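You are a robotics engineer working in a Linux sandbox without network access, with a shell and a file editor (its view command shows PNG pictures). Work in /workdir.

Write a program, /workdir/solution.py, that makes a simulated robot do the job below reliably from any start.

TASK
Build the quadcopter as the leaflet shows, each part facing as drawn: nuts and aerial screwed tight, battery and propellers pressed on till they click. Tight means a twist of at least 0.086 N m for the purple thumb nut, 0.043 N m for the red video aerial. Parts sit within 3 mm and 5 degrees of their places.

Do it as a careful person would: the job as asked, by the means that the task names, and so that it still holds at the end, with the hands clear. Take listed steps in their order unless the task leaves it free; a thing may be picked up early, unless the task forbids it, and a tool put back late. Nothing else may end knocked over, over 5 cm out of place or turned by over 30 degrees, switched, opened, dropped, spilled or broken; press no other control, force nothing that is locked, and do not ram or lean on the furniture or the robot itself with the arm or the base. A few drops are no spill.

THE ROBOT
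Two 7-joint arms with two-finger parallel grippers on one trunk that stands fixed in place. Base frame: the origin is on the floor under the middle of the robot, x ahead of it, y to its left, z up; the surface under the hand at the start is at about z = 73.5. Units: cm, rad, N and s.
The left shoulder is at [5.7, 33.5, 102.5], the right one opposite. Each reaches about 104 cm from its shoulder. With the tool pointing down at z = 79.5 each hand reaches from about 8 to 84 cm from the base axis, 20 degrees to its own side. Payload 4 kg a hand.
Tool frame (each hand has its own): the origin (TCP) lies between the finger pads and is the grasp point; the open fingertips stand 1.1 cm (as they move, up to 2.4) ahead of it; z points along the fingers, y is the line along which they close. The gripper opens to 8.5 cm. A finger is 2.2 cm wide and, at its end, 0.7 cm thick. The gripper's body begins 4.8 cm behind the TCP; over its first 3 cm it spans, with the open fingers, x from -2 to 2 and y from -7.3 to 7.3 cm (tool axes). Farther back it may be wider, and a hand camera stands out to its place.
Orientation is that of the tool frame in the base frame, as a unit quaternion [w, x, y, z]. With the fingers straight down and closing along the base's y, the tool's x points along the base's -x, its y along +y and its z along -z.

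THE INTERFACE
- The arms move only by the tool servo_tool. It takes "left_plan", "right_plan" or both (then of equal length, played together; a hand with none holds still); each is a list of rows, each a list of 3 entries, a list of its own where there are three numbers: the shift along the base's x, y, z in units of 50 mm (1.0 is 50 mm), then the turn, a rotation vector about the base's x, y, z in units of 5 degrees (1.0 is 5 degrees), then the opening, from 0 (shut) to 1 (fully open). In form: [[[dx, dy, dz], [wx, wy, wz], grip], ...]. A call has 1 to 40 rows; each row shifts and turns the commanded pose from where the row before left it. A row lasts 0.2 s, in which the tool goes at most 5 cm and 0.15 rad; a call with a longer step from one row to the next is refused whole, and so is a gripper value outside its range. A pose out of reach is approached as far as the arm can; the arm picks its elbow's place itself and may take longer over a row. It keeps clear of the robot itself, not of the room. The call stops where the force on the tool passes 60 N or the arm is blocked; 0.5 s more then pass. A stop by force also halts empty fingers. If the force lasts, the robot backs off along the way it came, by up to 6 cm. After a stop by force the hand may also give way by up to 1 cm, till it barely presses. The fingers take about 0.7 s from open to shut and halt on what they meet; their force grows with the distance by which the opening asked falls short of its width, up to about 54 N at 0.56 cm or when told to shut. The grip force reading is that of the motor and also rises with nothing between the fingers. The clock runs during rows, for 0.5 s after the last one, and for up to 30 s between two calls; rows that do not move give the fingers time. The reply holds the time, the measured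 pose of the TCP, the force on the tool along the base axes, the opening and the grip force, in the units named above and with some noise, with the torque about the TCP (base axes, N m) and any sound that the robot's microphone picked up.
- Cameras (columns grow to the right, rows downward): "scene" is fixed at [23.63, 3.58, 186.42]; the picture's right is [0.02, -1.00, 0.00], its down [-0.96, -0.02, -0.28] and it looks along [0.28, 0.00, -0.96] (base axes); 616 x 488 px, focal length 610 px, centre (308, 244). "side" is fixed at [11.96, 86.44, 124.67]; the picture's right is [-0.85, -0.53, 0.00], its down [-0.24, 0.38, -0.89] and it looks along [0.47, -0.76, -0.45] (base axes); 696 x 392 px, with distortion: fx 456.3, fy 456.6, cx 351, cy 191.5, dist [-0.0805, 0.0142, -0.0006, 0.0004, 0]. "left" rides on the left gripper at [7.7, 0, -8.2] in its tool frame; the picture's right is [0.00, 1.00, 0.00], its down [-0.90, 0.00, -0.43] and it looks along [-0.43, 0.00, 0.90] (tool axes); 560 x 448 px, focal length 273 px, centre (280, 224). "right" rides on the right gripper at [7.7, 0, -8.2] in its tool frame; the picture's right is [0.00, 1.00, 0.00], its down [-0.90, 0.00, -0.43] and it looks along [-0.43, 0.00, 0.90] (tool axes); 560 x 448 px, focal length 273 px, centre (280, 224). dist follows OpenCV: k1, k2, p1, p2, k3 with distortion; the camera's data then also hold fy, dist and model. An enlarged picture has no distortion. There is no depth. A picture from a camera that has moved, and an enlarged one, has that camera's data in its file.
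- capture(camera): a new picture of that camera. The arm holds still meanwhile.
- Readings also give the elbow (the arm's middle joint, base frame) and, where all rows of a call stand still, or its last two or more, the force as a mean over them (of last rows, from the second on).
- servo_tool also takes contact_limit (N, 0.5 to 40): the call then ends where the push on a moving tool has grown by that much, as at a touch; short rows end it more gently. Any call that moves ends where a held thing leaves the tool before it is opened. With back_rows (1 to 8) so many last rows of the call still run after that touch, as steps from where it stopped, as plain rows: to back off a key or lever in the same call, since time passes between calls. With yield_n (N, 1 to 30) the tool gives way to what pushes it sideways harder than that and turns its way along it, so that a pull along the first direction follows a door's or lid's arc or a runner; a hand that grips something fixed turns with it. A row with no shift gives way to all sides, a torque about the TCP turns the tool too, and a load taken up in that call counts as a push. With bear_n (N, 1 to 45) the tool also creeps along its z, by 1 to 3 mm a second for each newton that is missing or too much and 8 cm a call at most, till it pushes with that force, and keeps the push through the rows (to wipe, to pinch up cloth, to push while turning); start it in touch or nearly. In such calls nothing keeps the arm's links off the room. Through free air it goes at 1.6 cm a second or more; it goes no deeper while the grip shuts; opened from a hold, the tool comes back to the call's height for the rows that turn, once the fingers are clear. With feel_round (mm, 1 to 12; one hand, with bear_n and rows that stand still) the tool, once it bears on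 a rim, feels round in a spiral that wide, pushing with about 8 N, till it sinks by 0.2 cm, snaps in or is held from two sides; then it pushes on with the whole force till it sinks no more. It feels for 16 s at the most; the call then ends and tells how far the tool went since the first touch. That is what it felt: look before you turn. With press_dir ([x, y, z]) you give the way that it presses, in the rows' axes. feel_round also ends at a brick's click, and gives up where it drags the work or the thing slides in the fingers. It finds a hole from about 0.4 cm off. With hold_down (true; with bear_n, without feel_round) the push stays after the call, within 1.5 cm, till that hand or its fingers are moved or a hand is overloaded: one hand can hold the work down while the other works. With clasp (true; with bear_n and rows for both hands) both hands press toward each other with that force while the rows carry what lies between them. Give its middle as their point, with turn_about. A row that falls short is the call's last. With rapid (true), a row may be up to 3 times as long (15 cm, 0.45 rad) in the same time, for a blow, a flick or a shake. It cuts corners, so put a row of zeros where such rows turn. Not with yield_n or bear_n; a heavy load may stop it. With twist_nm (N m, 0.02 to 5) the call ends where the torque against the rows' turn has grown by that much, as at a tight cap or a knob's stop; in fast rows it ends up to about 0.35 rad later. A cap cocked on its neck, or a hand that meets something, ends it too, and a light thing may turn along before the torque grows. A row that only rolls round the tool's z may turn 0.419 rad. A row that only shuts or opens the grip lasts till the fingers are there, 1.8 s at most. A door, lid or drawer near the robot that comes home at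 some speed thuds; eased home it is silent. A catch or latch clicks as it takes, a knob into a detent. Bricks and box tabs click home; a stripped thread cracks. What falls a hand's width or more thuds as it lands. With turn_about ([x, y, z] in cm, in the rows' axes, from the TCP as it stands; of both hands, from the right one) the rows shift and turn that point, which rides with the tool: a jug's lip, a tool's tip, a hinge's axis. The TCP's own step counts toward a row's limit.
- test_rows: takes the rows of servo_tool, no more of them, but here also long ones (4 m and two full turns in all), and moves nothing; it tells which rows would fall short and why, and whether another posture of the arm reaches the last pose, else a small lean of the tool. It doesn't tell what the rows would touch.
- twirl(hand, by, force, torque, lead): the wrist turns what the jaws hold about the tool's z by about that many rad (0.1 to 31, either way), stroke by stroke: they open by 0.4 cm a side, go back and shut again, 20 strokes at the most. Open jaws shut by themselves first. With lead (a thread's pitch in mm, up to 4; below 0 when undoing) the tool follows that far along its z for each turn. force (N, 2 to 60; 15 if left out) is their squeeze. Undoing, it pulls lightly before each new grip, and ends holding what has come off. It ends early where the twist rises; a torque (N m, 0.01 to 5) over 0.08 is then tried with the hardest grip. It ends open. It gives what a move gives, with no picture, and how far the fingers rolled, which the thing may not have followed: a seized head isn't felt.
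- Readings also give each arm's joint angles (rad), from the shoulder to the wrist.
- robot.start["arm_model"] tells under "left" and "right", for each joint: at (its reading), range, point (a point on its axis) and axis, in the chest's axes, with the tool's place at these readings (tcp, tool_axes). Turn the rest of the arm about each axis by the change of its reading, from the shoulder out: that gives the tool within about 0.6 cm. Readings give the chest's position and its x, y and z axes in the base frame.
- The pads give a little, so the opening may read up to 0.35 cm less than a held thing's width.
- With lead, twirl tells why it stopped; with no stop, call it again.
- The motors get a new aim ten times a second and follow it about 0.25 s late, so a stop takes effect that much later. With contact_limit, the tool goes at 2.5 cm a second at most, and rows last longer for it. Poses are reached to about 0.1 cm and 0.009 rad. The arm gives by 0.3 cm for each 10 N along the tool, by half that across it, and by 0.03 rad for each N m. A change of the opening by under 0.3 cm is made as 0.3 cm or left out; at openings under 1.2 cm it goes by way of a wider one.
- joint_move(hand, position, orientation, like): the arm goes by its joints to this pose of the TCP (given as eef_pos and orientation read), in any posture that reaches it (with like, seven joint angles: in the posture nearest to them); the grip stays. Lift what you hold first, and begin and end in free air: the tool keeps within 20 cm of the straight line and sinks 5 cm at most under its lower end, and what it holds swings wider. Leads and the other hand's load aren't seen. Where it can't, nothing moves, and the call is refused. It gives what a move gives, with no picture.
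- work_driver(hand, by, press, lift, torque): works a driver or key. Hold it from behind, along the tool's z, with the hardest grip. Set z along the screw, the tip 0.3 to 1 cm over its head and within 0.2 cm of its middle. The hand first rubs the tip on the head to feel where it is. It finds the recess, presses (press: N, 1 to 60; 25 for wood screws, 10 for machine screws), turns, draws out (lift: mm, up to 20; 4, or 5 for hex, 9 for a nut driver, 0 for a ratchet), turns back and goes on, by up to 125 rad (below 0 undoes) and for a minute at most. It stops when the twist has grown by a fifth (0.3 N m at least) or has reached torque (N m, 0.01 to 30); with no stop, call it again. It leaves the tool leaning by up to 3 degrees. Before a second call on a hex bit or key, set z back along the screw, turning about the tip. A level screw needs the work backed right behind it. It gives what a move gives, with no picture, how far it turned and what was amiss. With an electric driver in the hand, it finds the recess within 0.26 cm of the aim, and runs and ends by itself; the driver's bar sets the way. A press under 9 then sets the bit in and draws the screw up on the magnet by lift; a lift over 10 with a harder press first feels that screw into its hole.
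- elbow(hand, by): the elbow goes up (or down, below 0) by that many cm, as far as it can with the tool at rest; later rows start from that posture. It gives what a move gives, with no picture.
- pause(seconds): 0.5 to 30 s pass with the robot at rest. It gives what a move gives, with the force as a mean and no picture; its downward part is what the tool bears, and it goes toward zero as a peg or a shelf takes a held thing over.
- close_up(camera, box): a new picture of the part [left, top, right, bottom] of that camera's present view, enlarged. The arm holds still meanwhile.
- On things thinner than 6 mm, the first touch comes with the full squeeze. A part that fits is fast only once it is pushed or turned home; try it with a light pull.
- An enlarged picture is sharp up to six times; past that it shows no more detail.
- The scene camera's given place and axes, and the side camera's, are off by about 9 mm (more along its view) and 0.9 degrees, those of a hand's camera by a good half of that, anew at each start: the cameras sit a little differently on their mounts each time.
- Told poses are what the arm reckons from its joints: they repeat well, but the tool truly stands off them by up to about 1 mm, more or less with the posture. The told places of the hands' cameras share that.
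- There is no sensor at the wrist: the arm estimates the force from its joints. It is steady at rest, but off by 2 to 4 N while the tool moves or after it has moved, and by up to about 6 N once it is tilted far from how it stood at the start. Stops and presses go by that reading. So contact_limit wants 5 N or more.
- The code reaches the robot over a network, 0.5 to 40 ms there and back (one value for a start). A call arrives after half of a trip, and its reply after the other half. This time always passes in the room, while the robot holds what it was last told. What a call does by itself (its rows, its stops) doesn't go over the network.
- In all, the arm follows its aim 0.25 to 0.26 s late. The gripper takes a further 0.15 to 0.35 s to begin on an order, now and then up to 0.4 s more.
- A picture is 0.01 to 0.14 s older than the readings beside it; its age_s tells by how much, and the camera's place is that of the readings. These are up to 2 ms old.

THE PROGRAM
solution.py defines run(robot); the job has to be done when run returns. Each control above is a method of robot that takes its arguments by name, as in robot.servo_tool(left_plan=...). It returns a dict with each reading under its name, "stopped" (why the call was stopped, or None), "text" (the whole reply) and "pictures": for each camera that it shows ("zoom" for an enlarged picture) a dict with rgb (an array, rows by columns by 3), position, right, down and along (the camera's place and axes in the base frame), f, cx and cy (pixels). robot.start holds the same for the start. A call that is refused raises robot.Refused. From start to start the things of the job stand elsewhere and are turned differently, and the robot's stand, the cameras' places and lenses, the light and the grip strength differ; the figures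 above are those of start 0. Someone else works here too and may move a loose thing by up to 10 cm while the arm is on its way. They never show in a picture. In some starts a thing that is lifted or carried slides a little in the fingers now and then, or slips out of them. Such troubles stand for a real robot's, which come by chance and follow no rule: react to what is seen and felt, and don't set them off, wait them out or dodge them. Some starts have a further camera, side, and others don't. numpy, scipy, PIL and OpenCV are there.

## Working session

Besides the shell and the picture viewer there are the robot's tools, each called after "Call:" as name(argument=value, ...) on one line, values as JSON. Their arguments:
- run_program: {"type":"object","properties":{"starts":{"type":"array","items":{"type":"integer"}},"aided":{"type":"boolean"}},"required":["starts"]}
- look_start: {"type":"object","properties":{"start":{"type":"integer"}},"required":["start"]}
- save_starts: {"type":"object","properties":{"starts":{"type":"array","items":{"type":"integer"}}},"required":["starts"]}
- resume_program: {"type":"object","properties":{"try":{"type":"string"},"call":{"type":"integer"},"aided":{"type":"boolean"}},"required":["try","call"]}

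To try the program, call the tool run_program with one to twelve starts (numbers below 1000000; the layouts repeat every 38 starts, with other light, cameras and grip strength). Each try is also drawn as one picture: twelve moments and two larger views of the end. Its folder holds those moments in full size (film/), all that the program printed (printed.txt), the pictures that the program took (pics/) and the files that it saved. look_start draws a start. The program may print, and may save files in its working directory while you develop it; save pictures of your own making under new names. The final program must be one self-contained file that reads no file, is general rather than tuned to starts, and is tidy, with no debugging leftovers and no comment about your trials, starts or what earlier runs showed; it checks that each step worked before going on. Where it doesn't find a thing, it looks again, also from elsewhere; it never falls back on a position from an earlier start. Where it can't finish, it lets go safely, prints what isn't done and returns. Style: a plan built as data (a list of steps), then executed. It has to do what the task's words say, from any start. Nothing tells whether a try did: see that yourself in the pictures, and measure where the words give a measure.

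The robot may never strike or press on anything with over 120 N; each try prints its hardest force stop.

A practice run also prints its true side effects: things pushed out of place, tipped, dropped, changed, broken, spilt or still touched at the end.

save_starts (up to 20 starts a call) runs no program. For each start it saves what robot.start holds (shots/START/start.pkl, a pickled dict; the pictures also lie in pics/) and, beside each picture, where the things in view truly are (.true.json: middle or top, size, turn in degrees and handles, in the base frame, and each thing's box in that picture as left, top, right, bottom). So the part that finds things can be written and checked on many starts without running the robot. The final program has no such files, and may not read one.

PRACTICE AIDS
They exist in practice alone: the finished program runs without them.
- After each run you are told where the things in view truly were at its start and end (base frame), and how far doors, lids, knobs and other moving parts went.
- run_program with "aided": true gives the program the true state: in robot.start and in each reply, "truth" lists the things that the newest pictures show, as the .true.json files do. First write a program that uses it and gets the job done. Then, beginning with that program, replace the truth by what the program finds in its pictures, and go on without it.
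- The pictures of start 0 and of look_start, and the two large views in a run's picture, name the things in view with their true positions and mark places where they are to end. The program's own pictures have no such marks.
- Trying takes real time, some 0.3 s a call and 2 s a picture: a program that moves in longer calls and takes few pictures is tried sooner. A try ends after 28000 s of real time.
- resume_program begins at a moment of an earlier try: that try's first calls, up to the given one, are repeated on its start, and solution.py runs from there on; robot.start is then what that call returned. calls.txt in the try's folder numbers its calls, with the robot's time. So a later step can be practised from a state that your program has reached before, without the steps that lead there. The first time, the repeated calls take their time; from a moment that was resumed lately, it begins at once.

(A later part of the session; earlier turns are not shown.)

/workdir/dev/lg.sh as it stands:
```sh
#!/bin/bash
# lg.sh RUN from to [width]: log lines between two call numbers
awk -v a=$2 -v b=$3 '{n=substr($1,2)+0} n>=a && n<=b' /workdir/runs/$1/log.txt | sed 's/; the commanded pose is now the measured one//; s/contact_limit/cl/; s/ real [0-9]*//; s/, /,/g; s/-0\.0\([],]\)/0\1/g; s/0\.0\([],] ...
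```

Call:
run_program(starts=[114,116,117,119,121,123,125,126,127,128,130,132])

```text
start 114: the program ran to its end; ended at 1628 s after 593 calls; force stops 0; side effects: none; picture: runs/044_start114/film.png
truly, at the start (base frame, cm): drone bottom plate middle [61.5, -3.2, 76.2], turned -95.0 degrees; blue motor driver board middle [43.8, 8.5, 74.1], turned 43.0 degrees; purple flight controller middle [44.7, -13.0, 74.1], turned 179.0 degrees; small drone camera middle [43.8, -5.0, 74.8], turned -30.0 degrees; drone top plate middle [52.3, 39.5, 74.1], turned -50.0 degrees; red motor arm middle [56.1, 9.8, 76.0], turned -51.0 degrees; red motor arm middle [67.6, 8.4, 76.0], turned -177.0 degrees; white motor arm middle [79.9, 35.4, 76.0], turned 51.0 degrees; white motor arm middle [59.0, 22.4, 76.0], turned -5.0 degrees; purple thumb nut middle [39.8, 34.3, 74.4], turned -135.0 degrees; purple thumb nut middle [49.4, 26.7, 74.4], turned -142.0 degrees; purple thumb nut middle [67.6, 52.0, 74.4], turned -59.0 degrees; purple thumb nut middle [46.1, 20.9, 74.4], turned -92.0 degrees; red video aerial middle [48.0, 46.7, 74.3], turned -57.0 degrees; grey flight battery middle [77.0, -5.1, 75.0], turned 29.0 degrees; yellow propeller middle [46.3, -26.8, 74.6], turned 5.0 degrees
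truly, at the end (base frame, cm): drone bottom plate middle [54.0, -0.8, 76.2], turned -84.0 degrees; blue motor driver board middle [55.0, -0.8, 75.0], turned -84.0 degrees; purple flight controller middle [54.2, -0.8, 76.0], turned -84.0 degrees; small drone camera middle [47.2, -1.6, 75.7], turned -83.0 degrees; drone top plate middle [54.0, -0.8, 78.0], turned -84.0 degrees; red motor arm middle [48.7, -8.0, 76.0], turned -126.0 degrees; red motor arm middle [47.1, 4.7, 76.0], turned 144.0 degrees; white motor arm middle [59.8, 6.3, 76.0], turned 53.0 degrees; white motor arm middle [61.3, -6.4, 76.0], turned -37.0 degrees; purple thumb nut middle [57.2, 2.9, 78.6], turned -175.0 degrees; purple thumb nut middle [51.2, -4.6, 78.6], turned -171.0 degrees; purple thumb nut middle [57.9, -3.8, 78.6], turned -86.0 degrees; purple thumb nut middle [50.4, 2.2, 78.6], turned -117.0 degrees; red video aerial middle [60.6, -0.1, 81.5], turned 90.0 degrees; grey flight battery middle [54.2, -0.8, 79.3], turned -84.0 degrees; yellow propeller middle [45.7, 7.4, 78.8], turned 24.0 degrees
The quadcopter is built.

start 116: the program ran to its end; ended at 1627 s after 574 calls; force stops 0; side effects: none; picture: runs/044_start116/film.png
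truly, at the start (base frame, cm): drone bottom plate middle [66.7, -12.9, 76.2], turned -101.0 degrees; blue motor driver board middle [49.9, 24.7, 74.1], turned -53.0 degrees; purple flight controller middle [56.2, 1.0, 74.1], turned 7.0 degrees; small drone camera middle [53.7, -17.1, 74.8], turned -12.0 degrees; drone top plate middle [55.1, 40.1, 74.1], turned -38.0 degrees; red motor arm middle [60.4, 21.6, 76.0], turned 17.0 degrees; red motor arm middle [44.8, 7.3, 76.0], turned -36.0 degrees; white motor arm middle [75.8, 2.2, 76.0], turned -63.0 degrees; white motor arm middle [62.0, 10.3, 76.0], turned 7.0 degrees; purple thumb nut middle [77.1, 15.9, 74.4], turned 126.0 degrees; purple thumb nut middle [82.0, 28.7, 74.4], turned 123.0 degrees; purple thumb nut middle [40.3, 14.5, 74.4], turned -159.0 degrees; purple thumb nut middle [86.5, 24.3, 74.4], turned -24.0 degrees; red video aerial middle [71.1, 27.4, 74.3], turned 133.0 degrees; grey flight battery middle [75.4, -28.3, 75.0], turned -60.0 degrees; yellow propeller middle [39.6, -18.9, 74.6], turned 139.0 degrees
truly, at the end (base frame, cm): drone bottom plate middle [52.0, -0.3, 76.2], turned -121.0 degrees; blue motor driver board middle [52.8, -0.9, 75.0], turned -121.0 degrees; purple flight controller middle [52.1, -0.5, 76.0], turned -121.0 degrees; small drone camera middle [46.0, 3.1, 75.7], turned -121.0 degrees; drone top plate middle [52.0, -0.3, 78.0], turned -121.0 degrees; red motor arm middle [49.8, 8.3, 76.0], turned 106.0 degrees; red motor arm middle [43.4, -2.8, 76.0], turned -163.0 degrees; white motor arm middle [60.8, 2.0, 76.0], turned 17.0 degrees; white motor arm middle [54.4, -9.1, 76.0], turned -74.0 degrees; purple thumb nut middle [53.3, -5.1, 78.6], turned 97.0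 degrees; purple thumb nut middle [50.9, 4.2, 78.6], turned 82.0 degrees; purple thumb nut middle [47.4, -1.6, 78.6], turned 173.0 degrees; purple thumb nut middle [56.7, 0.8, 78.6], turned -60.0 degrees; red video aerial middle [57.6, -3.7, 81.5], turned 135.0 degrees; grey flight battery middle [52.1, -0.4, 79.3], turned -121.0 degrees; yellow propeller middle [48.4, 13.1, 78.8], turned 107.0 degrees
The quadcopter is built.

start 117: the program ran to its end; ended at 1800 s after 656 calls; force stops 0; side effects: none; picture: runs/044_start117/film.png
truly, at the start (base frame, cm): drone bottom plate middle [59.1, -7.6, 76.2], turned 92.0 degrees; blue motor driver board middle [72.6, -10.0, 74.1], turned 1.0 degrees; purple flight controller middle [47.3, 6.1, 74.1], turned -69.0 degrees; small drone camera middle [62.2, 15.0, 74.8], turned -176.0 degrees; drone top plate middle [55.3, 42.6, 74.1], turned -81.0 degrees; red motor arm middle [41.3, 18.2, 76.0], turned -5.0 degrees; red motor arm middle [61.4, 23.8, 76.0], turned 75.0 degrees; white motor arm middle [51.3, 15.9, 76.0], turned 94.0 degrees; white motor arm middle [68.2, 11.3, 76.0], turned 74.0 degrees; purple thumb nut middle [45.4, 33.0, 74.4], turned -74.0 degrees; purple thumb nut middle [43.7, 12.5, 74.4], turned 119.0 degrees; purple thumb nut middle [82.1, 19.2, 74.4], turned 68.0 degrees; purple thumb nut middle [75.0, 30.2, 74.4], turned -165.0 degrees; red video aerial middle [75.1, 37.3, 74.3], turned 143.0 degrees; grey flight battery middle [43.6, -11.3, 75.0], turned 83.0 degrees; yellow propeller middle [46.3, -27.4, 74.6], turned -69.0 degrees
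truly, at the end (base frame, cm): drone bottom plate middle [54.9, -1.1, 76.2], turned 108.0 degrees; blue motor driver board middle [54.0, -1.4, 75.0], turned 107.0 degrees; purple flight controller middle [54.8, -1.2, 76.0], turned 107.0 degrees; small drone camera middle [61.5, 1.0, 75.7], turned 108.0 degrees; drone top plate middle [54.9, -1.1, 78.0], turned 108.0 degrees; red motor arm middle [58.9, 6.9, 76.0], turned 63.0 degrees; red motor arm middle [62.8, -5.3, 76.0], turned -28.0 degrees; white motor arm middle [46.8, 3.0, 76.0], turned 152.0 degrees; white motor arm middle [50.7, -9.2, 76.0], turned -117.0 degrees; purple thumb nut middle [59.0, -3.4, 78.6], turned -128.0 degrees; purple thumb nut middle [57.0, 3.1, 78.6], turned 96.0 degrees; purple thumb nut middle [52.6, -5.4, 78.6], turned -23.0 degrees; purple thumb nut middle [50.5, 1.1, 78.6], turned 173.0 degrees; red video aerial middle [48.7, -3.1, 81.5], turned -143.0 degrees; grey flight battery middle [54.8, -1.1, 79.3], turned 108.0 degrees; yellow propeller middle [67.2, -7.7, 78.8], turned -28.0 degrees
The quadcopter is built.

start 119: the program ran to its end; ended at 1709 s after 627 calls; force stops 0; side effects: none; picture: runs/044_start119/film.png
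truly, at the start (base frame, cm): drone bottom plate middle [49.9, -13.8, 76.2], turned 14.0 degrees; blue motor driver board middle [60.6, 9.2, 74.1], turned -14.0 degrees; purple flight controller middle [40.4, 16.3, 74.1], turned 49.0 degrees; small drone camera middle [36.6, -20.8, 74.8], turned 6.0 degrees; drone top plate middle [47.6, 37.9, 74.1], turned -53.0 degrees; red motor arm middle [37.5, 3.1, 76.0], turned 5.0 degrees; red motor arm middle [70.9, 7.6, 76.0], turned 179.0 degrees; white motor arm middle [51.0, 3.8, 76.0], turned -25.0 degrees; white motor arm middle [66.7, -4.7, 76.0], turned 95.0 degrees; purple thumb nut middle [64.0, 24.5, 74.4], turned 168.0 degrees; purple thumb nut middle [66.8, -13.4, 74.4], turned -42.0 degrees; purple thumb nut middle [45.6, 19.8, 74.4], turned -169.0 degrees; purple thumb nut middle [52.0, 12.3, 74.4], turned -157.0 degrees; red video aerial middle [32.7, 15.1, 74.3], turned -46.0 degrees; grey flight battery middle [68.0, -32.8, 75.0], turned 19.0 degrees; yellow propeller middle [41.0, -32.7, 74.6], turned -55.0 degrees
truly, at the end (base frame, cm): drone bottom plate middle [48.8, -9.2, 76.2], turned -17.0 degrees; blue motor driver board middle [49.1, -8.3, 75.0], turned -18.0 degrees; purple flight controller middle [48.8, -9.1, 76.0], turned -17.0 degrees; small drone camera middle [46.8, -15.8, 75.7], turned -17.0 degrees; drone top plate middle [48.8, -9.2, 78.0], turned -17.0 degrees; red motor arm middle [53.2, -17.0, 76.0], turned -60.0 degrees; red motor arm middle [40.9, -13.4, 76.0], turned -150.0 degrees; white motor arm middle [56.8, -4.7, 76.0], turned 30.0 degrees; white motor arm middle [44.5, -1.1, 76.0], turned 120.0 degrees; purple thumb nut middle [46.6, -4.8, 78.6], turned 154.0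 degrees; purple thumb nut middle [51.1, -13.3, 78.6], turned -67.0 degrees; purple thumb nut middle [44.6, -11.3, 78.6], turned 169.0 degrees; purple thumb nut middle [53.1, -6.8, 78.6], turned 150.0 degrees; red video aerial middle [50.7, -2.9, 81.5], turned -86.0 degrees; grey flight battery middle [48.8, -9.0, 79.3], turned -17.0 degrees; yellow propeller middle [59.8, -4.6, 78.8], turned -90.0 degrees
The quadcopter is built.

start 121: the program ran to its end; ended at 2125 s after 786 calls; force stops 0; side effects: none; picture: runs/044_start121/film.png
truly, at the start (base frame, cm): drone bottom plate middle [55.1, 4.1, 76.2], turned -87.0 degrees; blue motor driver board middle [45.1, 16.6, 74.1], turned -120.0 degrees; purple flight controller middle [70.1, 6.5, 74.1], turned 44.0 degrees; small drone camera middle [39.5, 25.7, 74.8], turned -97.0 degrees; drone top plate middle [43.0, 51.4, 74.1], turned 176.0 degrees; red motor arm middle [54.7, 51.0, 76.0], turned 67.0 degrees; red motor arm middle [67.2, 17.8, 76.0], turned 96.0 degrees; white motor arm middle [41.6, 35.9, 76.0], turned -127.0 degrees; white motor arm middle [83.0, 24.9, 76.0], turned 140.0 degrees; purple thumb nut middle [57.5, 30.6, 74.4], turned -59.0 degrees; purple thumb nut middle [67.4, 52.5, 74.4], turned 127.0 degrees; purple thumb nut middle [49.0, 30.8, 74.4], turned 59.0 degrees; purple thumb nut middle [69.5, 44.2, 74.4], turned 113.0 degrees; red video aerial middle [57.3, 18.7, 74.3], turned -142.0 degrees; grey flight battery middle [63.5, -24.6, 75.0], turned -62.0 degrees; yellow propeller middle [39.9, -13.9, 74.6], turned 162.0 degrees
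truly, at the end (base frame, cm): drone bottom plate middle [54.0, 6.2, 76.2], turned -109.0 degrees; blue motor driver board middle [54.9, 5.9, 75.0], turned -109.0 degrees; purple flight controller middle [54.1, 6.1, 76.0], turned -109.0 degrees; small drone camera middle [47.4, 8.4, 75.7], turned -109.0 degrees; drone top plate middle [54.0, 6.2, 78.0], turned -109.0 degrees; red motor arm middle [50.0, 14.2, 76.0], turned 118.0 degrees; red motor arm middle [46.0, 2.2, 76.0], turned -153.0 degrees; white motor arm middle [58.2, -1.9, 76.0], turned -62.0 degrees; white motor arm middle [62.2, 10.2, 76.0], turned 28.0 degrees; purple thumb nut middle [52.0, 10.5, 78.6], turned -123.0 degrees; purple thumb nut middle [56.2, 1.9, 78.6], turned 38.0 degrees; purple thumb nut middle [49.8, 4.1, 78.6], turned -13.0 degrees; purple thumb nut middle [58.4, 8.3, 78.6], turned 80.0 degrees; red video aerial middle [60.2, 4.1, 81.5], turned 78.0 degrees; grey flight battery middle [54.1, 6.2, 79.3], turned -109.0 degrees; yellow propeller middle [58.2, -4.9, 78.8], turned 177.0 degrees
The quadcopter is built.

start 123: the program ran to its end; ended at 1903 s after 664 calls; force stops 0; side effects: none; picture: runs/044_start123/film.png
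truly, at the start (base frame, cm): drone bottom plate middle [46.1, -6.7, 76.2], turned 92.0 degrees; blue motor driver board middle [57.3, 12.3, 74.1], turned -93.0 degrees; purple flight controller middle [52.6, -17.5, 74.1], turned -55.0 degrees; small drone camera middle [69.2, -18.5, 74.8], turned 170.0 degrees; drone top plate middle [39.4, 44.3, 74.1], turned 12.0 degrees; red motor arm middle [80.1, 26.6, 76.0], turned 60.0 degrees; red motor arm middle [65.5, 10.0, 76.0], turned 103.0 degrees; white motor arm middle [60.1, 22.4, 76.0], turned -90.0 degrees; white motor arm middle [40.5, 19.8, 76.0], turned -121.0 degrees; purple thumb nut middle [54.5, 24.9, 74.4], turned 77.0 degrees; purple thumb nut middle [59.8, 45.6, 74.4], turned -111.0 degrees; purple thumb nut middle [61.9, 33.7, 74.4], turned -124.0 degrees; purple thumb nut middle [51.3, 16.0, 74.4], turned 160.0 degrees; red video aerial middle [49.9, 3.4, 74.3], turned -52.0 degrees; grey flight battery middle [62.5, -10.5, 75.0], turned 32.0 degrees; yellow propeller middle [41.3, -32.5, 74.6], turned -57.0 degrees
truly, at the end (base frame, cm): drone bottom plate middle [47.3, -3.6, 76.2], turned 63.0 degrees; blue motor driver board middle [46.4, -3.1, 75.0], turned 63.0 degrees; purple flight controller middle [47.1, -3.5, 76.0], turned 63.0 degrees; small drone camera middle [53.4, -6.6, 75.7], turned 64.0 degrees; drone top plate middle [47.3, -3.6, 78.0], turned 63.0 degrees; red motor arm middle [50.0, -12.1, 76.0], turned -72.0 degrees; red motor arm middle [55.8, -0.7, 76.0], turned 17.0 degrees; white motor arm middle [38.6, -6.4, 76.0], turned -160.0 degrees; white motor arm middle [44.3, 5.0, 76.0], turned 110.0 degrees; purple thumb nut middle [48.7, -8.1, 78.6], turned 42.0 degrees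; purple thumb nut middle [45.7, 1.1, 78.6], turned -129.0 degrees; purple thumb nut middle [42.6, -5.0, 78.6], turned -162.0 degrees; purple thumb nut middle [51.7, -2.0, 78.6], turned 110.0 degrees; red video aerial middle [41.4, -0.6, 81.5], turned 90.0 degrees; grey flight battery middle [47.2, -3.5, 79.3], turned 63.0 degrees; yellow propeller middle [51.6, -16.8, 78.8], turned -72.0 degrees
The quadcopter is built.

start 125: the program ran to its end; ended at 1253 s after 609 calls; force stops 0; side effects: none; picture: runs/044_start125/film.png
truly, at the start (base frame, cm): drone bottom plate middle [48.6, -0.6, 76.2], turned -89.0 degrees; blue motor driver board middle [50.9, 12.0, 74.1], turned 31.0 degrees; purple flight controller middle [31.6, 0.6, 74.1], turned 25.0 degrees; small drone camera middle [29.8, -5.0, 74.8], turned 88.0 degrees; drone top plate middle [37.6, 40.8, 74.1], turned -69.0 degrees; red motor arm middle [35.7, 10.4, 76.0], turned -95.0 degrees; red motor arm middle [45.0, 24.9, 76.0], turned 88.0 degrees; white motor arm middle [63.3, 13.1, 76.0], turned 150.0 degrees; white motor arm middle [53.2, 28.9, 76.0], turned 83.0 degrees; purple thumb nut middle [38.7, 27.6, 74.4], turned -121.0 degrees; purple thumb nut middle [50.1, 41.6, 74.4], turned 15.0 degrees; purple thumb nut middle [65.0, 20.2, 74.4], turned 129.0 degrees; purple thumb nut middle [55.5, 49.2, 74.4], turned 179.0 degrees; red video aerial middle [45.1, 33.5, 74.3], turned 139.0 degrees; grey flight battery middle [68.8, -14.3, 75.0], turned 172.0 degrees; yellow propeller middle [35.5, -19.0, 74.6], turned -144.0 degrees
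truly, at the end (base frame, cm): drone bottom plate middle [48.6, -0.9, 76.2], turned -91.0 degrees; blue motor driver board middle [49.6, -0.9, 75.0], turned -91.0 degrees; purple flight controller middle [48.8, -0.9, 76.0], turned -91.0 degrees; small drone camera middle [41.8, -0.8, 75.7], turned -91.0 degrees; drone top plate middle [37.6, 40.8, 74.1], turned -69.0 degrees; red motor arm middle [42.2, -7.0, 76.0], turned -138.0 degrees; red motor arm middle [42.5, 5.6, 76.0], turned 136.0 degrees; white motor arm middle [63.3, 13.1, 76.0], turned 150.0 degrees; white motor arm middle [53.2, 28.9, 76.0], turned 83.0 degrees; purple thumb nut middle [38.7, 27.6, 74.4], turned -121.0 degrees; purple thumb nut middle [50.1, 41.6, 74.4], turned 15.0 degrees; purple thumb nut middle [65.0, 20.2, 74.4], turned 129.0 degrees; purple thumb nut middle [55.5, 49.2, 74.4], turned 179.0 degrees; red video aerial middle [45.1, 33.5, 74.3], turned 139.0 degrees; grey flight battery middle [68.8, -14.3, 75.0], turned 172.0 degrees; yellow propeller middle [35.5, -19.0, 74.6], turned -144.0 degrees
Not done: mounting the front right arm, mounting the rear left arm, mounting the rear right arm, mounting the top plate, mounting the front left nut, mounting the front right nut, mounting the rear left nut, mounting the rear right nut, mounting the aerial, mounting the battery, mounting the front left propeller, mounting the front right propeller, mounting the rear left propeller, mounting the rear right propeller

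start 126: the program ran to its end; ended at 2045 s after 741 calls; force stops 0; side effects: none; picture: runs/044_start126/film.png
truly, at the start (base frame, cm): drone bottom plate middle [54.3, -10.0, 76.2], turned -90.0 degrees; blue motor driver board middle [41.4, -1.7, 74.1], turned 172.0 degrees; purple flight controller middle [69.5, -17.2, 74.1], turned -39.0 degrees; small drone camera middle [62.4, -34.8, 74.8], turned 140.0 degrees; drone top plate middle [41.7, 33.7, 74.1], turned 154.0 degrees; red motor arm middle [38.1, 14.7, 76.0], turned 88.0 degrees; red motor arm middle [68.4, 0.1, 76.0], turned 9.0 degrees; white motor arm middle [46.9, 17.3, 76.0], turned -4.0 degrees; white motor arm middle [56.4, 3.9, 76.0], turned -94.0 degrees; purple thumb nut middle [46.5, 3.2, 74.4], turned 5.0 degrees; purple thumb nut middle [31.2, 13.4, 74.4], turned 135.0 degrees; purple thumb nut middle [64.7, 32.1, 74.4], turned -151.0 degrees; purple thumb nut middle [51.7, 10.7, 74.4], turned 91.0 degrees; red video aerial middle [35.1, -2.3, 74.3], turned 85.0 degrees; grey flight battery middle [53.1, -53.6, 75.0], turned -174.0 degrees; yellow propeller middle [41.5, -27.8, 74.6], turned 42.0 degrees
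truly, at the end (base frame, cm): drone bottom plate middle [54.6, -3.1, 76.2], turned -107.0 degrees; blue motor driver board middle [55.6, -3.4, 75.0], turned -107.0 degrees; purple flight controller middle [54.8, -3.1, 76.0], turned -107.0 degrees; small drone camera middle [48.0, -1.1, 75.7], turned -107.0 degrees; drone top plate middle [54.6, -3.1, 78.0], turned -107.0 degrees; red motor arm middle [50.5, 4.8, 76.0], turned 119.0 degrees; red motor arm middle [46.8, -7.4, 76.0], turned -150.0 degrees; white motor arm middle [59.0, -11.1, 76.0], turned -60.0 degrees; white motor arm middle [62.7, 1.2, 76.0], turned 30.0 degrees; purple thumb nut middle [50.5, -5.4, 78.6], turned -31.0 degrees; purple thumb nut middle [57.0, -7.4, 78.6], turned 101.0 degrees; purple thumb nut middle [59.0, -0.9, 78.6], turned -161.0 degrees; purple thumb nut middle [52.5, 1.1, 78.6], turned 63.0 degrees; red video aerial middle [60.9, -5.1, 81.5], turned 147.0 degrees; grey flight battery middle [54.8, -3.1, 79.3], turned -107.0 degrees; yellow propeller middle [61.5, -12.7, 78.8], turned 60.0 degrees
The quadcopter is built.

start 127: the program ran to its end; ended at 1504 s after 518 calls; force stops 0; side effects: none; picture: runs/044_start127/film.png
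truly, at the start (base frame, cm): drone bottom plate middle [62.7, 3.5, 76.2], turned -176.0 degrees; blue motor driver board middle [44.9, 17.4, 74.1], turned -172.0 degrees; purple flight controller middle [48.7, 29.4, 74.1], turned -101.0 degrees; small drone camera middle [43.1, 9.6, 74.8], turned -160.0 degrees; drone top plate middle [39.0, 55.6, 74.1], turned 146.0 degrees; red motor arm middle [51.0, 46.0, 76.0], turned 91.0 degrees; red motor arm middle [39.5, 38.7, 76.0], turned 156.0 degrees; white motor arm middle [71.3, 54.0, 76.0], turned 115.0 degrees; white motor arm middle [60.3, 25.8, 76.0], turned -47.0 degrees; purple thumb nut middle [57.2, 38.7, 74.4], turned -82.0 degrees; purple thumb nut middle [54.6, 15.8, 74.4], turned 146.0 degrees; purple thumb nut middle [70.2, 26.1, 74.4], turned 29.0 degrees; purple thumb nut middle [52.0, 37.9, 74.4], turned 80.0 degrees; red video aerial middle [62.7, 18.1, 74.3], turned 2.0 degrees; grey flight battery middle [69.0, -13.1, 75.0], turned 154.0 degrees; yellow propeller middle [39.7, -5.0, 74.6], turned -106.0 degrees
truly, at the end (base frame, cm): drone bottom plate middle [52.7, -6.2, 76.2], turned 171.0 degrees; blue motor driver board middle [52.6, -7.2, 75.0], turned 171.0 degrees; purple flight controller middle [52.7, -6.4, 76.0], turned 170.0 degrees; small drone camera middle [53.8, 0.5, 75.7], turned 172.0 degrees; drone top plate middle [52.7, -6.2, 78.0], turned 171.0 degrees; red motor arm middle [60.0, -1.0, 76.0], turned 38.0 degrees; red motor arm middle [47.3, 0.9, 76.0], turned 128.0 degrees; white motor arm middle [58.1, -13.6, 76.0], turned -52.0 degrees; white motor arm middle [45.4, -11.8, 76.0], turned -142.0 degrees; purple thumb nut middle [48.8, -9.2, 78.6], turned -92.0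 degrees; purple thumb nut middle [56.6, -3.6, 78.6], turned 111.0 degrees; purple thumb nut middle [55.5, -10.3, 78.6], turned 0.0 degrees; purple thumb nut middle [49.9, -2.5, 78.6], turned 59.0 degrees; red video aerial middle [51.7, -12.7, 81.5], turned 161.0 degrees; grey flight battery middle [52.7, -6.4, 79.3], turned 171.0 degrees; yellow propeller middle [62.9, -0.4, 78.8], turned -82.0 degrees
The quadcopter is built.

start 128: the program ran to its end; ended at 4467 s after 2222 calls; force stops 0; side effects: none; picture: runs/044_start128/film.png
truly, at the start (base frame, cm): drone bottom plate middle [55.9, -1.7, 76.2], turned -84.0 degrees; blue motor driver board middle [39.7, 19.8, 74.1], turned -87.0 degrees; purple flight controller middle [33.4, -2.2, 74.1], turned -103.0 degrees; small drone camera middle [47.0, 13.5, 74.8], turned -166.0 degrees; drone top plate middle [44.4, 48.6, 74.1], turned 120.0 degrees; red motor arm middle [59.6, 25.8, 76.0], turned -87.0 degrees; red motor arm middle [67.0, 13.4, 76.0], turned -77.0 degrees; white motor arm middle [49.5, 21.0, 76.0], turned 29.0 degrees; white motor arm middle [56.6, 10.0, 76.0], turned 155.0 degrees; purple thumb nut middle [61.7, 42.8, 74.4], turned -95.0 degrees; purple thumb nut middle [68.4, 51.3, 74.4], turned 62.0 degrees; purple thumb nut middle [68.7, 42.2, 74.4], turned -34.0 degrees; purple thumb nut middle [71.3, 26.3, 74.4], turned -155.0 degrees; red video aerial middle [64.8, 51.9, 74.3], turned -12.0 degrees; grey flight battery middle [56.2, -12.7, 75.0], turned 70.0 degrees; yellow propeller middle [37.1, -14.7, 74.6], turned 138.0 degrees
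truly, at the end (base frame, cm): drone bottom plate middle [60.8, 12.1, 76.2], turned -62.0 degrees; blue motor driver board middle [61.7, 12.6, 75.0], turned -62.0 degrees; purple flight controller middle [60.9, 12.2, 76.0], turned -62.0 degrees; small drone camera middle [54.8, 8.9, 75.7], turned -62.0 degrees; drone top plate middle [60.8, 12.1, 78.0], turned -62.0 degrees; red motor arm middle [58.2, 3.5, 76.0], turned -107.0 degrees; red motor arm middle [52.3, 14.8, 76.0], turned 164.0 degrees; white motor arm middle [63.5, 20.8, 76.0], turned 75.0 degrees; white motor arm middle [69.6, 9.5, 76.0], turned -17.0 degrees; purple thumb nut middle [59.5, 7.6, 78.6], turned -110.0 degrees; purple thumb nut middle [62.4, 16.7, 78.6], turned 71.0 degrees; purple thumb nut middle [56.4, 13.6, 78.6], turned -33.0 degrees; purple thumb nut middle [65.5, 10.7, 78.6], turned -177.0 degrees; red video aerial middle [66.6, 15.1, 81.5], turned -126.0 degrees; grey flight battery middle [60.9, 12.2, 79.3], turned -62.0 degrees; yellow propeller middle [39.5, 2.6, 74.6], turned 135.0 degrees
Not done: mounting the rear left propeller, mounting the rear right propeller

start 130: the program ran to its end; ended at 1655 s after 608 calls; force stops 0; side effects: none; picture: runs/044_start130/film.png
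truly, at the start (base frame, cm): drone bottom plate middle [54.3, -5.0, 76.2], turned -90.0 degrees; blue motor driver board middle [65.1, 8.7, 74.1], turned -74.0 degrees; purple flight controller middle [56.6, 20.6, 74.1], turned 161.0 degrees; small drone camera middle [35.7, -16.9, 74.8], turned -162.0 degrees; drone top plate middle [45.9, 41.9, 74.1], turned 70.0 degrees; red motor arm middle [41.7, -5.4, 76.0], turned 94.0 degrees; red motor arm middle [72.6, -1.6, 76.0], turned -122.0 degrees; white motor arm middle [49.0, 9.1, 76.0], turned -11.0 degrees; white motor arm middle [56.3, 29.9, 76.0], turned -3.0 degrees; purple thumb nut middle [37.8, 22.5, 74.4], turned 157.0 degrees; purple thumb nut middle [39.7, 12.9, 74.4], turned 111.0 degrees; purple thumb nut middle [42.4, 2.4, 74.4], turned 39.0 degrees; purple thumb nut middle [54.9, 3.7, 74.4], turned -82.0 degrees; red video aerial middle [71.9, 25.8, 74.3], turned -174.0 degrees; grey flight battery middle [69.9, -13.4, 75.0], turned 153.0 degrees; yellow propeller middle [40.8, -28.8, 74.6], turned -59.0 degrees
truly, at the end (base frame, cm): drone bottom plate middle [52.3, -4.5, 76.2], turned -104.0 degrees; blue motor driver board middle [53.2, -4.7, 75.0], turned -104.0 degrees; purple flight controller middle [52.4, -4.5, 76.0], turned -104.0 degrees; small drone camera middle [45.6, -2.8, 75.7], turned -104.0 degrees; drone top plate middle [52.3, -4.5, 78.0], turned -104.0 degrees; red motor arm middle [44.8, -9.3, 76.0], turned -146.0 degrees; red motor arm middle [47.6, 3.1, 76.0], turned 123.0 degrees; white motor arm middle [57.2, -12.1, 76.0], turned -57.0 degrees; white motor arm middle [60.1, 0.3, 76.0], turned 34.0 degrees; purple thumb nut middle [56.5, -2.0, 78.6], turned 118.0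 degrees; purple thumb nut middle [49.9, -0.4, 78.6], turned 76.0 degrees; purple thumb nut middle [54.9, -8.6, 78.6], turned -4.0 degrees; purple thumb nut middle [48.3, -7.0, 78.6], turned -113.0 degrees; red video aerial middle [58.7, -6.0, 81.5], turned 171.0 degrees; grey flight battery middle [52.4, -4.5, 79.3], turned -104.0 degrees; yellow propeller middle [60.0, -16.3, 78.8], turned -57.0 degrees
The quadcopter is built.

start 132: the program ran to its end; ended at 1765 s after 649 calls; force stops 0; side effects: none; picture: runs/044_start132/film.png
truly, at the start (base frame, cm): drone bottom plate middle [61.6, 5.4, 76.2], turned -170.0 degrees; blue motor driver board middle [64.8, 24.2, 74.1], turned -169.0 degrees; purple flight controller middle [47.8, 18.8, 74.1], turned -107.0 degrees; small drone camera middle [41.8, -16.2, 74.8], turned 180.0 degrees; drone top plate middle [44.6, 45.2, 74.1], turned -125.0 degrees; red motor arm middle [49.9, 3.1, 76.0], turned -91.0 degrees; red motor arm middle [52.8, 28.3, 76.0], turned 44.0 degrees; white motor arm middle [61.1, 49.8, 76.0], turned -177.0 degrees; white motor arm middle [42.2, 8.1, 76.0], turned 77.0 degrees; purple thumb nut middle [57.3, 43.2, 74.4], turned -168.0 degrees; purple thumb nut middle [76.9, 26.2, 74.4], turned -162.0 degrees; purple thumb nut middle [67.2, 18.2, 74.4], turned -120.0 degrees; purple thumb nut middle [72.8, 10.4, 74.4], turned -76.0 degrees; red video aerial middle [75.7, 0.1, 74.3], turned 27.0 degrees; grey flight battery middle [70.4, -27.0, 75.0], turned -60.0 degrees; yellow propeller middle [54.0, -14.4, 74.6], turned -174.0 degrees
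truly, at the end (base frame, cm): drone bottom plate middle [53.6, -1.6, 76.2], turned 152.0 degrees; blue motor driver board middle [53.2, -2.4, 75.0], turned 152.0 degrees; purple flight controller middle [53.5, -1.7, 76.0], turned 153.0 degrees; small drone camera middle [56.8, 4.5, 75.7], turned 152.0 degrees; drone top plate middle [53.6, -1.6, 78.0], turned 152.0 degrees; red motor arm middle [50.7, 6.9, 76.0], turned 109.0 degrees; red motor arm middle [62.1, 1.1, 76.0], turned 19.0 degrees; white motor arm middle [45.0, -4.5, 76.0], turned -161.0 degrees; white motor arm middle [56.3, -10.3, 76.0], turned -71.0 degrees; purple thumb nut middle [52.1, 2.9, 78.6], turned 169.0 degrees; purple thumb nut middle [55.0, -6.3, 78.6], turned 147.0 degrees; purple thumb nut middle [58.1, -0.3, 78.6], turned -172.0 degrees; purple thumb nut middle [48.9, -3.1, 78.6], turned -112.0 degrees; red video aerial middle [50.6, -7.4, 81.5], turned 81.0 degrees; grey flight battery middle [53.5, -1.7, 79.3], turned 152.0 degrees; yellow propeller middle [40.2, -6.2, 78.8], turned -160.0 degrees
The quadcopter is built.
```

```bash
cd /workdir; for d in runs/044_*; do echo "== $d $(grep -c TROUBLE $d/log.txt)"; grep TROUBLE $d/log.txt | cut -c1-110 | head -24; done
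```

```text
== runs/044_start114 0
== runs/044_start116 0
== runs/044_start117 2
[142] TROUBLE the red arm has slid in the fingers
[228] TROUBLE the white arm has slid in the fingers
== runs/044_start119 2
[92] TROUBLE the driver board has slid in the fingers
[267] TROUBLE the top plate has slid in the fingers
== runs/044_start121 3
[101] TROUBLE the flight controller is not where it was
[365] TROUBLE the drone is not where it was
[442] TROUBLE the drone is not where it was
== runs/044_start123 3
[102] TROUBLE the flight controller is not where it was
[234] TROUBLE the white arm slipped out of the fingers
[319] TROUBLE the top plate has slid in the fingers
== runs/044_start125 13
[92] TROUBLE the driver board has shifted in the fingers
[94] TROUBLE the driver board slipped out of the fingers
[164] TROUBLE the right hand fell short of its pose
[310] TROUBLE the drone is not where it was
[343] TROUBLE the drone is not where it was
[376] TROUBLE the drone is not where it was
[409] TROUBLE the drone is not where it was
[442] TROUBLE the drone is not where it was
[475] TROUBLE the drone is not where it was
[508] TROUBLE the drone is not where it was
[541] TROUBLE the drone is not where it was
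[574] TROUBLE the drone is not where it was
[607] TROUBLE the drone is not where it was
== runs/044_start126 4
[64] TROUBLE the white arm slipped out of the fingers
[197] TROUBLE the red arm slipped out of the fingers
[297] TROUBLE the white arm slipped out of the fingers
[382] TROUBLE the top plate has slid in the fingers
== runs/044_start127 0
== runs/044_start128 11
[177] TROUBLE the white arm is not where it was
[613] TROUBLE the drone is not where it was
[659] TROUBLE the drone is not where it was
[865] TROUBLE no yellow propeller could be taken up
[1061] TROUBLE no yellow propeller could be taken up
[1255] TROUBLE no yellow propeller could be taken up
[1448] TROUBLE no yellow propeller could be taken up
[1643] TROUBLE no yellow propeller could be taken up
[1836] TROUBLE no yellow propeller could be taken up
[2030] TROUBLE no yellow propeller could be taken up
[2220] TROUBLE no yellow propeller could be taken up
== runs/044_start130 0
== runs/044_start132 1
[181] TROUBLE the red arm slipped out of the fingers
```

```bash
cd /workdir; bash dev/lg.sh 044_start125 276 345 170 | grep -v "^\[[0-9]*\] [lr] " | head -70
```

```text
[277]   fit#277 spot red arm score 0.94 n1053 d[0.03,0.18,0] rot[0,0,0.1]
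[281]   fit#281 measure_grasp red arm score 0.97 n647 d[0.07,-0.05,-0.01] rot[0,0,-0.7]
[282] < take 1.0
[283] > line_up
[284]   fit#284 measure_load red arm score 0.93 n475 d[-0.02,0,-0.02] rot[0.1,0.2,0.1]
[284]   fit#284 measure_drone drone score 0.90 n717 d[-0.11,0.11,0] rot[0,0,0.1]
[286]   fit#286 measure_load red arm score 0.92 n473 d[-0.01,0,-0.01] rot[0,0,0]
[286]   fit#286 measure_drone drone score 0.89 n711 d[0.03,-0.04,0] rot[0,0,0]
[286] > settle 
[286] > lower right 
[288] < lower -0.092
[288] < settle -0.092
[290] > measure
[291]   fit#291 measure_drone drone score 0.88 n701 d[-0.01,-0.03,-0.01] rot[0,0,-0.1]
[291]   fit#291 measure red arm score 0.97 n696 d[-0.02,0.05,-0.14] rot[0.1,0,0.2]
[291] < seated front left arm [-0.01,-0.05,-0.14] tilt 0.1 yaw 0.2
[291] STATE mount front left arm
[291] > mount front right arm
[291] > take red arm[45.1,24.9,76.0] left lean0/0 open3.1 cost0.33
[294]   fit#294 spot red arm score 0.96 n1119 d[0.03,-0.01,0] rot[0,0,0.1]
[298]   fit#298 measure_grasp red arm score 0.94 n543 d[-0.04,-0.01,-0.01] rot[-0.1,0,-0.2]
[299] < take 1.0
[300] > line_up
[301]   fit#301 measure_load red arm score 0.91 n360 d[0,0.02,-0.02] rot[0.1,0,0]
[301]   fit#301 measure_drone drone score 0.94 n780 d[0.05,-0.07,-0.01] rot[0,0,-0.1]
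[303]   fit#303 measure_load red arm score 0.91 n361 d[-0.01,0.01,-0.01] rot[0,0.1,0]
[303]   fit#303 measure_drone drone score 0.93 n761 d[-0.01,0.01,0] rot[0,0,0]
[303] > settle 
[303] > lower left 
[305] < lower 3.06
[307] < settle 1.744
[309] > measure
[310]   fit#310 measure_drone drone score 0.15 n688 d[0.47,-0.3,0] rot[0,0,-0.3]
[310]   fit#310 measure_drone drone score 0.11 n679 d[0.41,-0.32,0] rot[0,0,0.5]
[310]   fit#310 measure_drone drone score 0.18 n709 d[0.45,-0.1,0] rot[0,0,0.6]
[310]   fit#310 measure_drone drone score 0.09 n689 d[0.5,-0.27,0] rot[0,0,0.1]
[310]   fit#310 measure_drone drone score 0.25 n717 d[0.3,-0.23,0] rot[0,0,0.3]
[310]   fit#310 measure_drone drone score 0.08 n678 d[0.53,-0.02,0] rot[0,0,-0.4]
[310]   fit#310 measure_drone drone score 0.05 n682 d[0.09,-0.23,0] rot[0,0,0]
[310]   fit#310 measure_drone drone score 0.06 n727 d[-0.21,0.31,0] rot[0,0,-0.1]
[310]   fit#310 measure_drone drone score 0.06 n707 d[-0.38,0.19,0] rot[0,0,1.1]
[310] TROUBLE the drone is not where it was
[310] > let_go left
[311] > let_go right
[312] > review
[341] WORLD leaflet[83.2,7.6,1.8] bottom plate[48.3,-2.4,166.1] top plate[37.7,40.6,-158.9] yellow propeller[36.6,-16.6,96.4] yellow propeller[59.4,-32.2,102.4] blue prop
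[341] STATE review 
[341] > mount front right arm
[341] > mend front right arm red arm[43.7,5.8,77.8]
[342] > measure
[343]   fit#343 measure_drone drone score 0.20 n629 d[0.23,0.04,0] rot[0,0,-0.2]
[343]   fit#343 measure_drone drone score 0.18 n612 d[0.51,0.06,0] rot[0,0,0.8]
[343]   fit#343 measure_drone drone score 0.23 n636 d[0.01,0.39,0] rot[0,0,0.9]
[343]   fit#343 measure_drone drone score 0.14 n623 d[0.6,0.13,0] rot[0,0,0.3]
[343]   fit#343 measure_drone drone score 0.25 n617 d[-0.29,0.19,0] rot[0,0,1.4]
[343]   fit#343 measure_drone drone score 0.10 n630 d[0.52,-0.29,0] rot[0,0,-0.7]
[343]   fit#343 measure_drone drone score 0.09 n611 d[0.45,-0.32,0] rot[0,0,-0.1]
[343]   fit#343 measure_drone drone score 0.06 n581 d[0.4,-0.47,0] rot[0,0,0.2]
[343]   fit#343 measure_drone drone score 0.05 n611 d[-0.3,0.28,0] rot[0,0,0.8]
[343] TROUBLE the drone is not where it was
[343] > let_go left
[343] > let_go right
[345] > review
```

```bash
cd /workdir; bash dev/lg.sh 044_start128 600 760 170 | grep -v "^\[[0-9]*\] [lr] " | grep -v pin_down | head -90
```

```text
[603] > measure
[604]   fit#604 measure_drone drone score 0.84 n297 d[-0.01,-0.08,0] rot[0,0,-0.2]
[604]   fit#604 measure_host red arm score 0.97 n728 d[-0.01,0,0] rot[0,0,0]
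[604]   fit#604 measure yellow propeller score 0.96 n780 d[0,0,0.03] rot[0,0,0.6]
[604] < seated front right propeller [0,0,0.03] tilt 0.0 yaw 0.6
[604] STATE mount front right propeller
[604] > mount rear left propeller
[604] > take yellow propeller[39.7,-15.4,74.6] right lean0/0 open2.9 cost0.10
[606]   fit#606 spot yellow propeller score 0.95 n994 d[0,0.13,0] rot[0,0,-0.1]
[610]   fit#610 measure_grasp yellow propeller score 0.50 n735 d[0.08,-0.15,0.02] rot[-0.1,0,1.5]
[610]   fit#610 measure_grasp yellow propeller score 0.50 n752 d[-0.08,-0.12,0.02] rot[-0.1,0.2,-2.3]
[610]   fit#610 measure_grasp yellow propeller score 0.10 n637 d[-0.18,-0.3,0] rot[0,0,0.7]
[610]   fit#610 measure_grasp yellow propeller score 0.07 n656 d[0.06,-0.4,0] rot[0,0,0.4]
[610]   fit#610 measure_grasp yellow propeller score 0.06 n626 d[-0.19,-0.4,0] rot[0,0,-0.1]
[610]   fit#610 measure_grasp yellow propeller score 0.04 n690 d[-0.01,0.01,0] rot[0,0,-0.7]
[610]   fit#610 measure_grasp yellow propeller score 0.05 n647 d[0.02,0.01,0] rot[0,0,-0.2]
[610]   fit#610 measure_grasp yellow propeller score 0.04 n675 d[-0.01,0.01,0] rot[0,0,0.2]
[610]   fit#610 measure_grasp yellow propeller score 0.05 n646 d[0,0.02,0] rot[0,0,0.3]
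[611] < take 1.0
[612] > line_up
[613]   fit#613 measure_load yellow propeller score 0.70 n607 d[-0.06,0.11,0.03] rot[-1.2,-1.4,-0.8]
[613]   fit#613 measure_load yellow propeller score 0.71 n605 d[-0.08,0.12,0.05] rot[-1.1,-1.6,-0.7]
[613]   fit#613 measure_load yellow propeller score 0.71 n607 d[-0.07,0.12,0.64] rot[-1.1,-1.6,-0.7]
[613]   fit#613 measure_load yellow propeller score 0.70 n608 d[0.05,0.02,0.04] rot[-5.3,-7.2,-0.7]
[613]   fit#613 measure_load yellow propeller score 0.70 n603 d[-0.2,0.21,0.04] rot[3.0,4.1,-0.7]
[613]   fit#613 measure_load yellow propeller score 0.57 n578 d[-0.04,0.31,0.56] rot[2.1,0.6,3.5]
[613]   fit#613 measure_load yellow propeller score 0.16 n571 d[0.05,-0.07,0.71] rot[-5.3,-7.0,-0.6]
[613]   fit#613 measure_drone drone score 0.00 n374 d[0.51,-0.08,0] rot[0,0,0.5]
[613]   fit#613 measure_drone drone score 0.00 n376 d[0.54,-0.07,0] rot[0,0,0.4]
[613]   fit#613 measure_drone drone score 0.01 n357 d[0.16,-0.51,0] rot[0,0,3.2]
[613]   fit#613 measure_drone drone score 0.01 n378 d[0.6,-0.39,0] rot[0,0,2.5]
[613]   fit#613 measure_drone drone score 0.01 n348 d[0.26,-0.65,0] rot[0,0,3.7]
[613]   fit#613 measure_drone drone score 0.04 n359 d[0.23,0.06,0] rot[0,0,-0.4]
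[613]   fit#613 measure_drone drone score 0.03 n373 d[-0.13,-0.34,0] rot[0,0,2.3]
[613]   fit#613 measure_drone drone score 0.02 n413 d[0.32,-0.36,0] rot[0,0,-0.3]
[613]   fit#613 measure_drone drone score 0.03 n378 d[0.64,-0.19,0] rot[0,0,3.1]
[613] TROUBLE the drone is not where it was
[613] > let_go left
[613] > let_go right
[615] > lower right  
[617] < lower 0.066
[621] > review
[650] WORLD leaflet[86.6,-2.5,0.4] bottom plate[52.4,1.3,-167.6] yellow propeller[39.4,-15.5,22.7] blue propeller[43.6,-32.8,61.5] stand[66.1,26.7,-0.1]
[650] STATE review 
[650] > mount rear left propeller
[650] > take yellow propeller[39.4,-15.5,74.6] right lean0/0 open2.9 cost0.13
[652]   fit#652 spot yellow propeller score 0.93 n865 d[0.14,0.08,0] rot[0,0,-0.2]
[656]   fit#656 measure_grasp yellow propeller score 0.24 n707 d[-0.11,0.23,0] rot[0,-0.1,-2.0]
[656]   fit#656 measure_grasp yellow propeller score 0.10 n661 d[0.09,-0.36,0] rot[0,0,-0.1]
[656]   fit#656 measure_grasp yellow propeller score 0.77 n611 d[-0.13,-0.14,-0.01] rot[0.1,-0.1,0.1]
[657] < take 1.0
[658] > line_up
[659]   fit#659 measure_load yellow propeller score 0.89 n574 d[-0.03,0.08,0.03] rot[0,0.6,0.3]
[659]   fit#659 measure_drone drone score 0.04 n364 d[-0.03,-0.68,0] rot[0,0,2.0]
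[659]   fit#659 measure_drone drone score 0.02 n349 d[0.16,-0.45,0] rot[0,0,1.3]
[659]   fit#659 measure_drone drone score 0.03 n369 d[0.22,-0.29,0] rot[0,0,0.5]
[659]   fit#659 measure_drone drone score 0.01 n338 d[0.27,0.05,0] rot[0,0,-1.0]
[659]   fit#659 measure_drone drone score 0.04 n385 d[0.4,-0.04,0] rot[0,0,-0.8]
[659]   fit#659 measure_drone drone score 0.01 n339 d[0.01,-0.4,0] rot[0,0,0.9]
[659]   fit#659 measure_drone drone score 0.02 n310 d[-0.21,0.48,0] rot[0,0,1.2]
[659]   fit#659 measure_drone drone score 0.03 n317 d[0.4,-0.58,0] rot[0,0,1.1]
[659]   fit#659 measure_drone drone score 0.01 n355 d[-0.07,-0.59,0] rot[0,0,1.7]
[659] TROUBLE the drone is not where it was
[659] > let_go left
[659] > let_go right
[661] > lower right  
[663] < lower -0.019
[667] > review
[696] > examine bottom plate[60.7,12.0,76.4]
[707] < examine 1.0
[707] WORLD leaflet[86.6,-2.5,0.4] bottom plate[60.7,12.1,-152.1] yellow propeller[39.5,-15.8,16.8] blue propeller[43.6,-32.8,61.5] stand[66.1,26.7,-0.1]
[707] STATE review 
[707] > mount rear left propeller
[707] > move_aside yellow propeller[39.5,-15.8,74.6]
[707] > take yellow propeller[39.5,-15.8,74.6] left lean0/0 open2.9 cost0.00
[709]   fit#709 spot yellow propeller score 0.93 n1005 d[-0.02,0.27,0] rot[0,0,-0.6]
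[713]   fit#713 measure_grasp yellow propeller score 0.94 n696 d[0.02,0.01,0.05] rot[-0.2,0,0.1]
[714] < take 1.0
[714] > set_down left 
[715] > lower left  
[717] < lower 0.051
[720]   fit#720 spot yellow propeller score 0.93 n931 d[0.04,0.01,0] rot[0,0,-0.2]
[720] > move_aside yellow propeller[42.0,-2.0,74.6]
[720] > take yellow propeller[42.0,-2.0,74.6] left lean0/0 open2.9 cost0.00
[722]   fit#722 spot yellow propeller score 0.94 n938 d[0.05,0,0] rot[0,0,0]
[726]   fit#726 measure_grasp yellow propeller score 0.94 n686 d[-0.05,0.02,0.06] rot[0,0.3,0]
[727] < take 1.0
[727] > set_down left 
[728] > lower left  
[730] < lower 0.066
```

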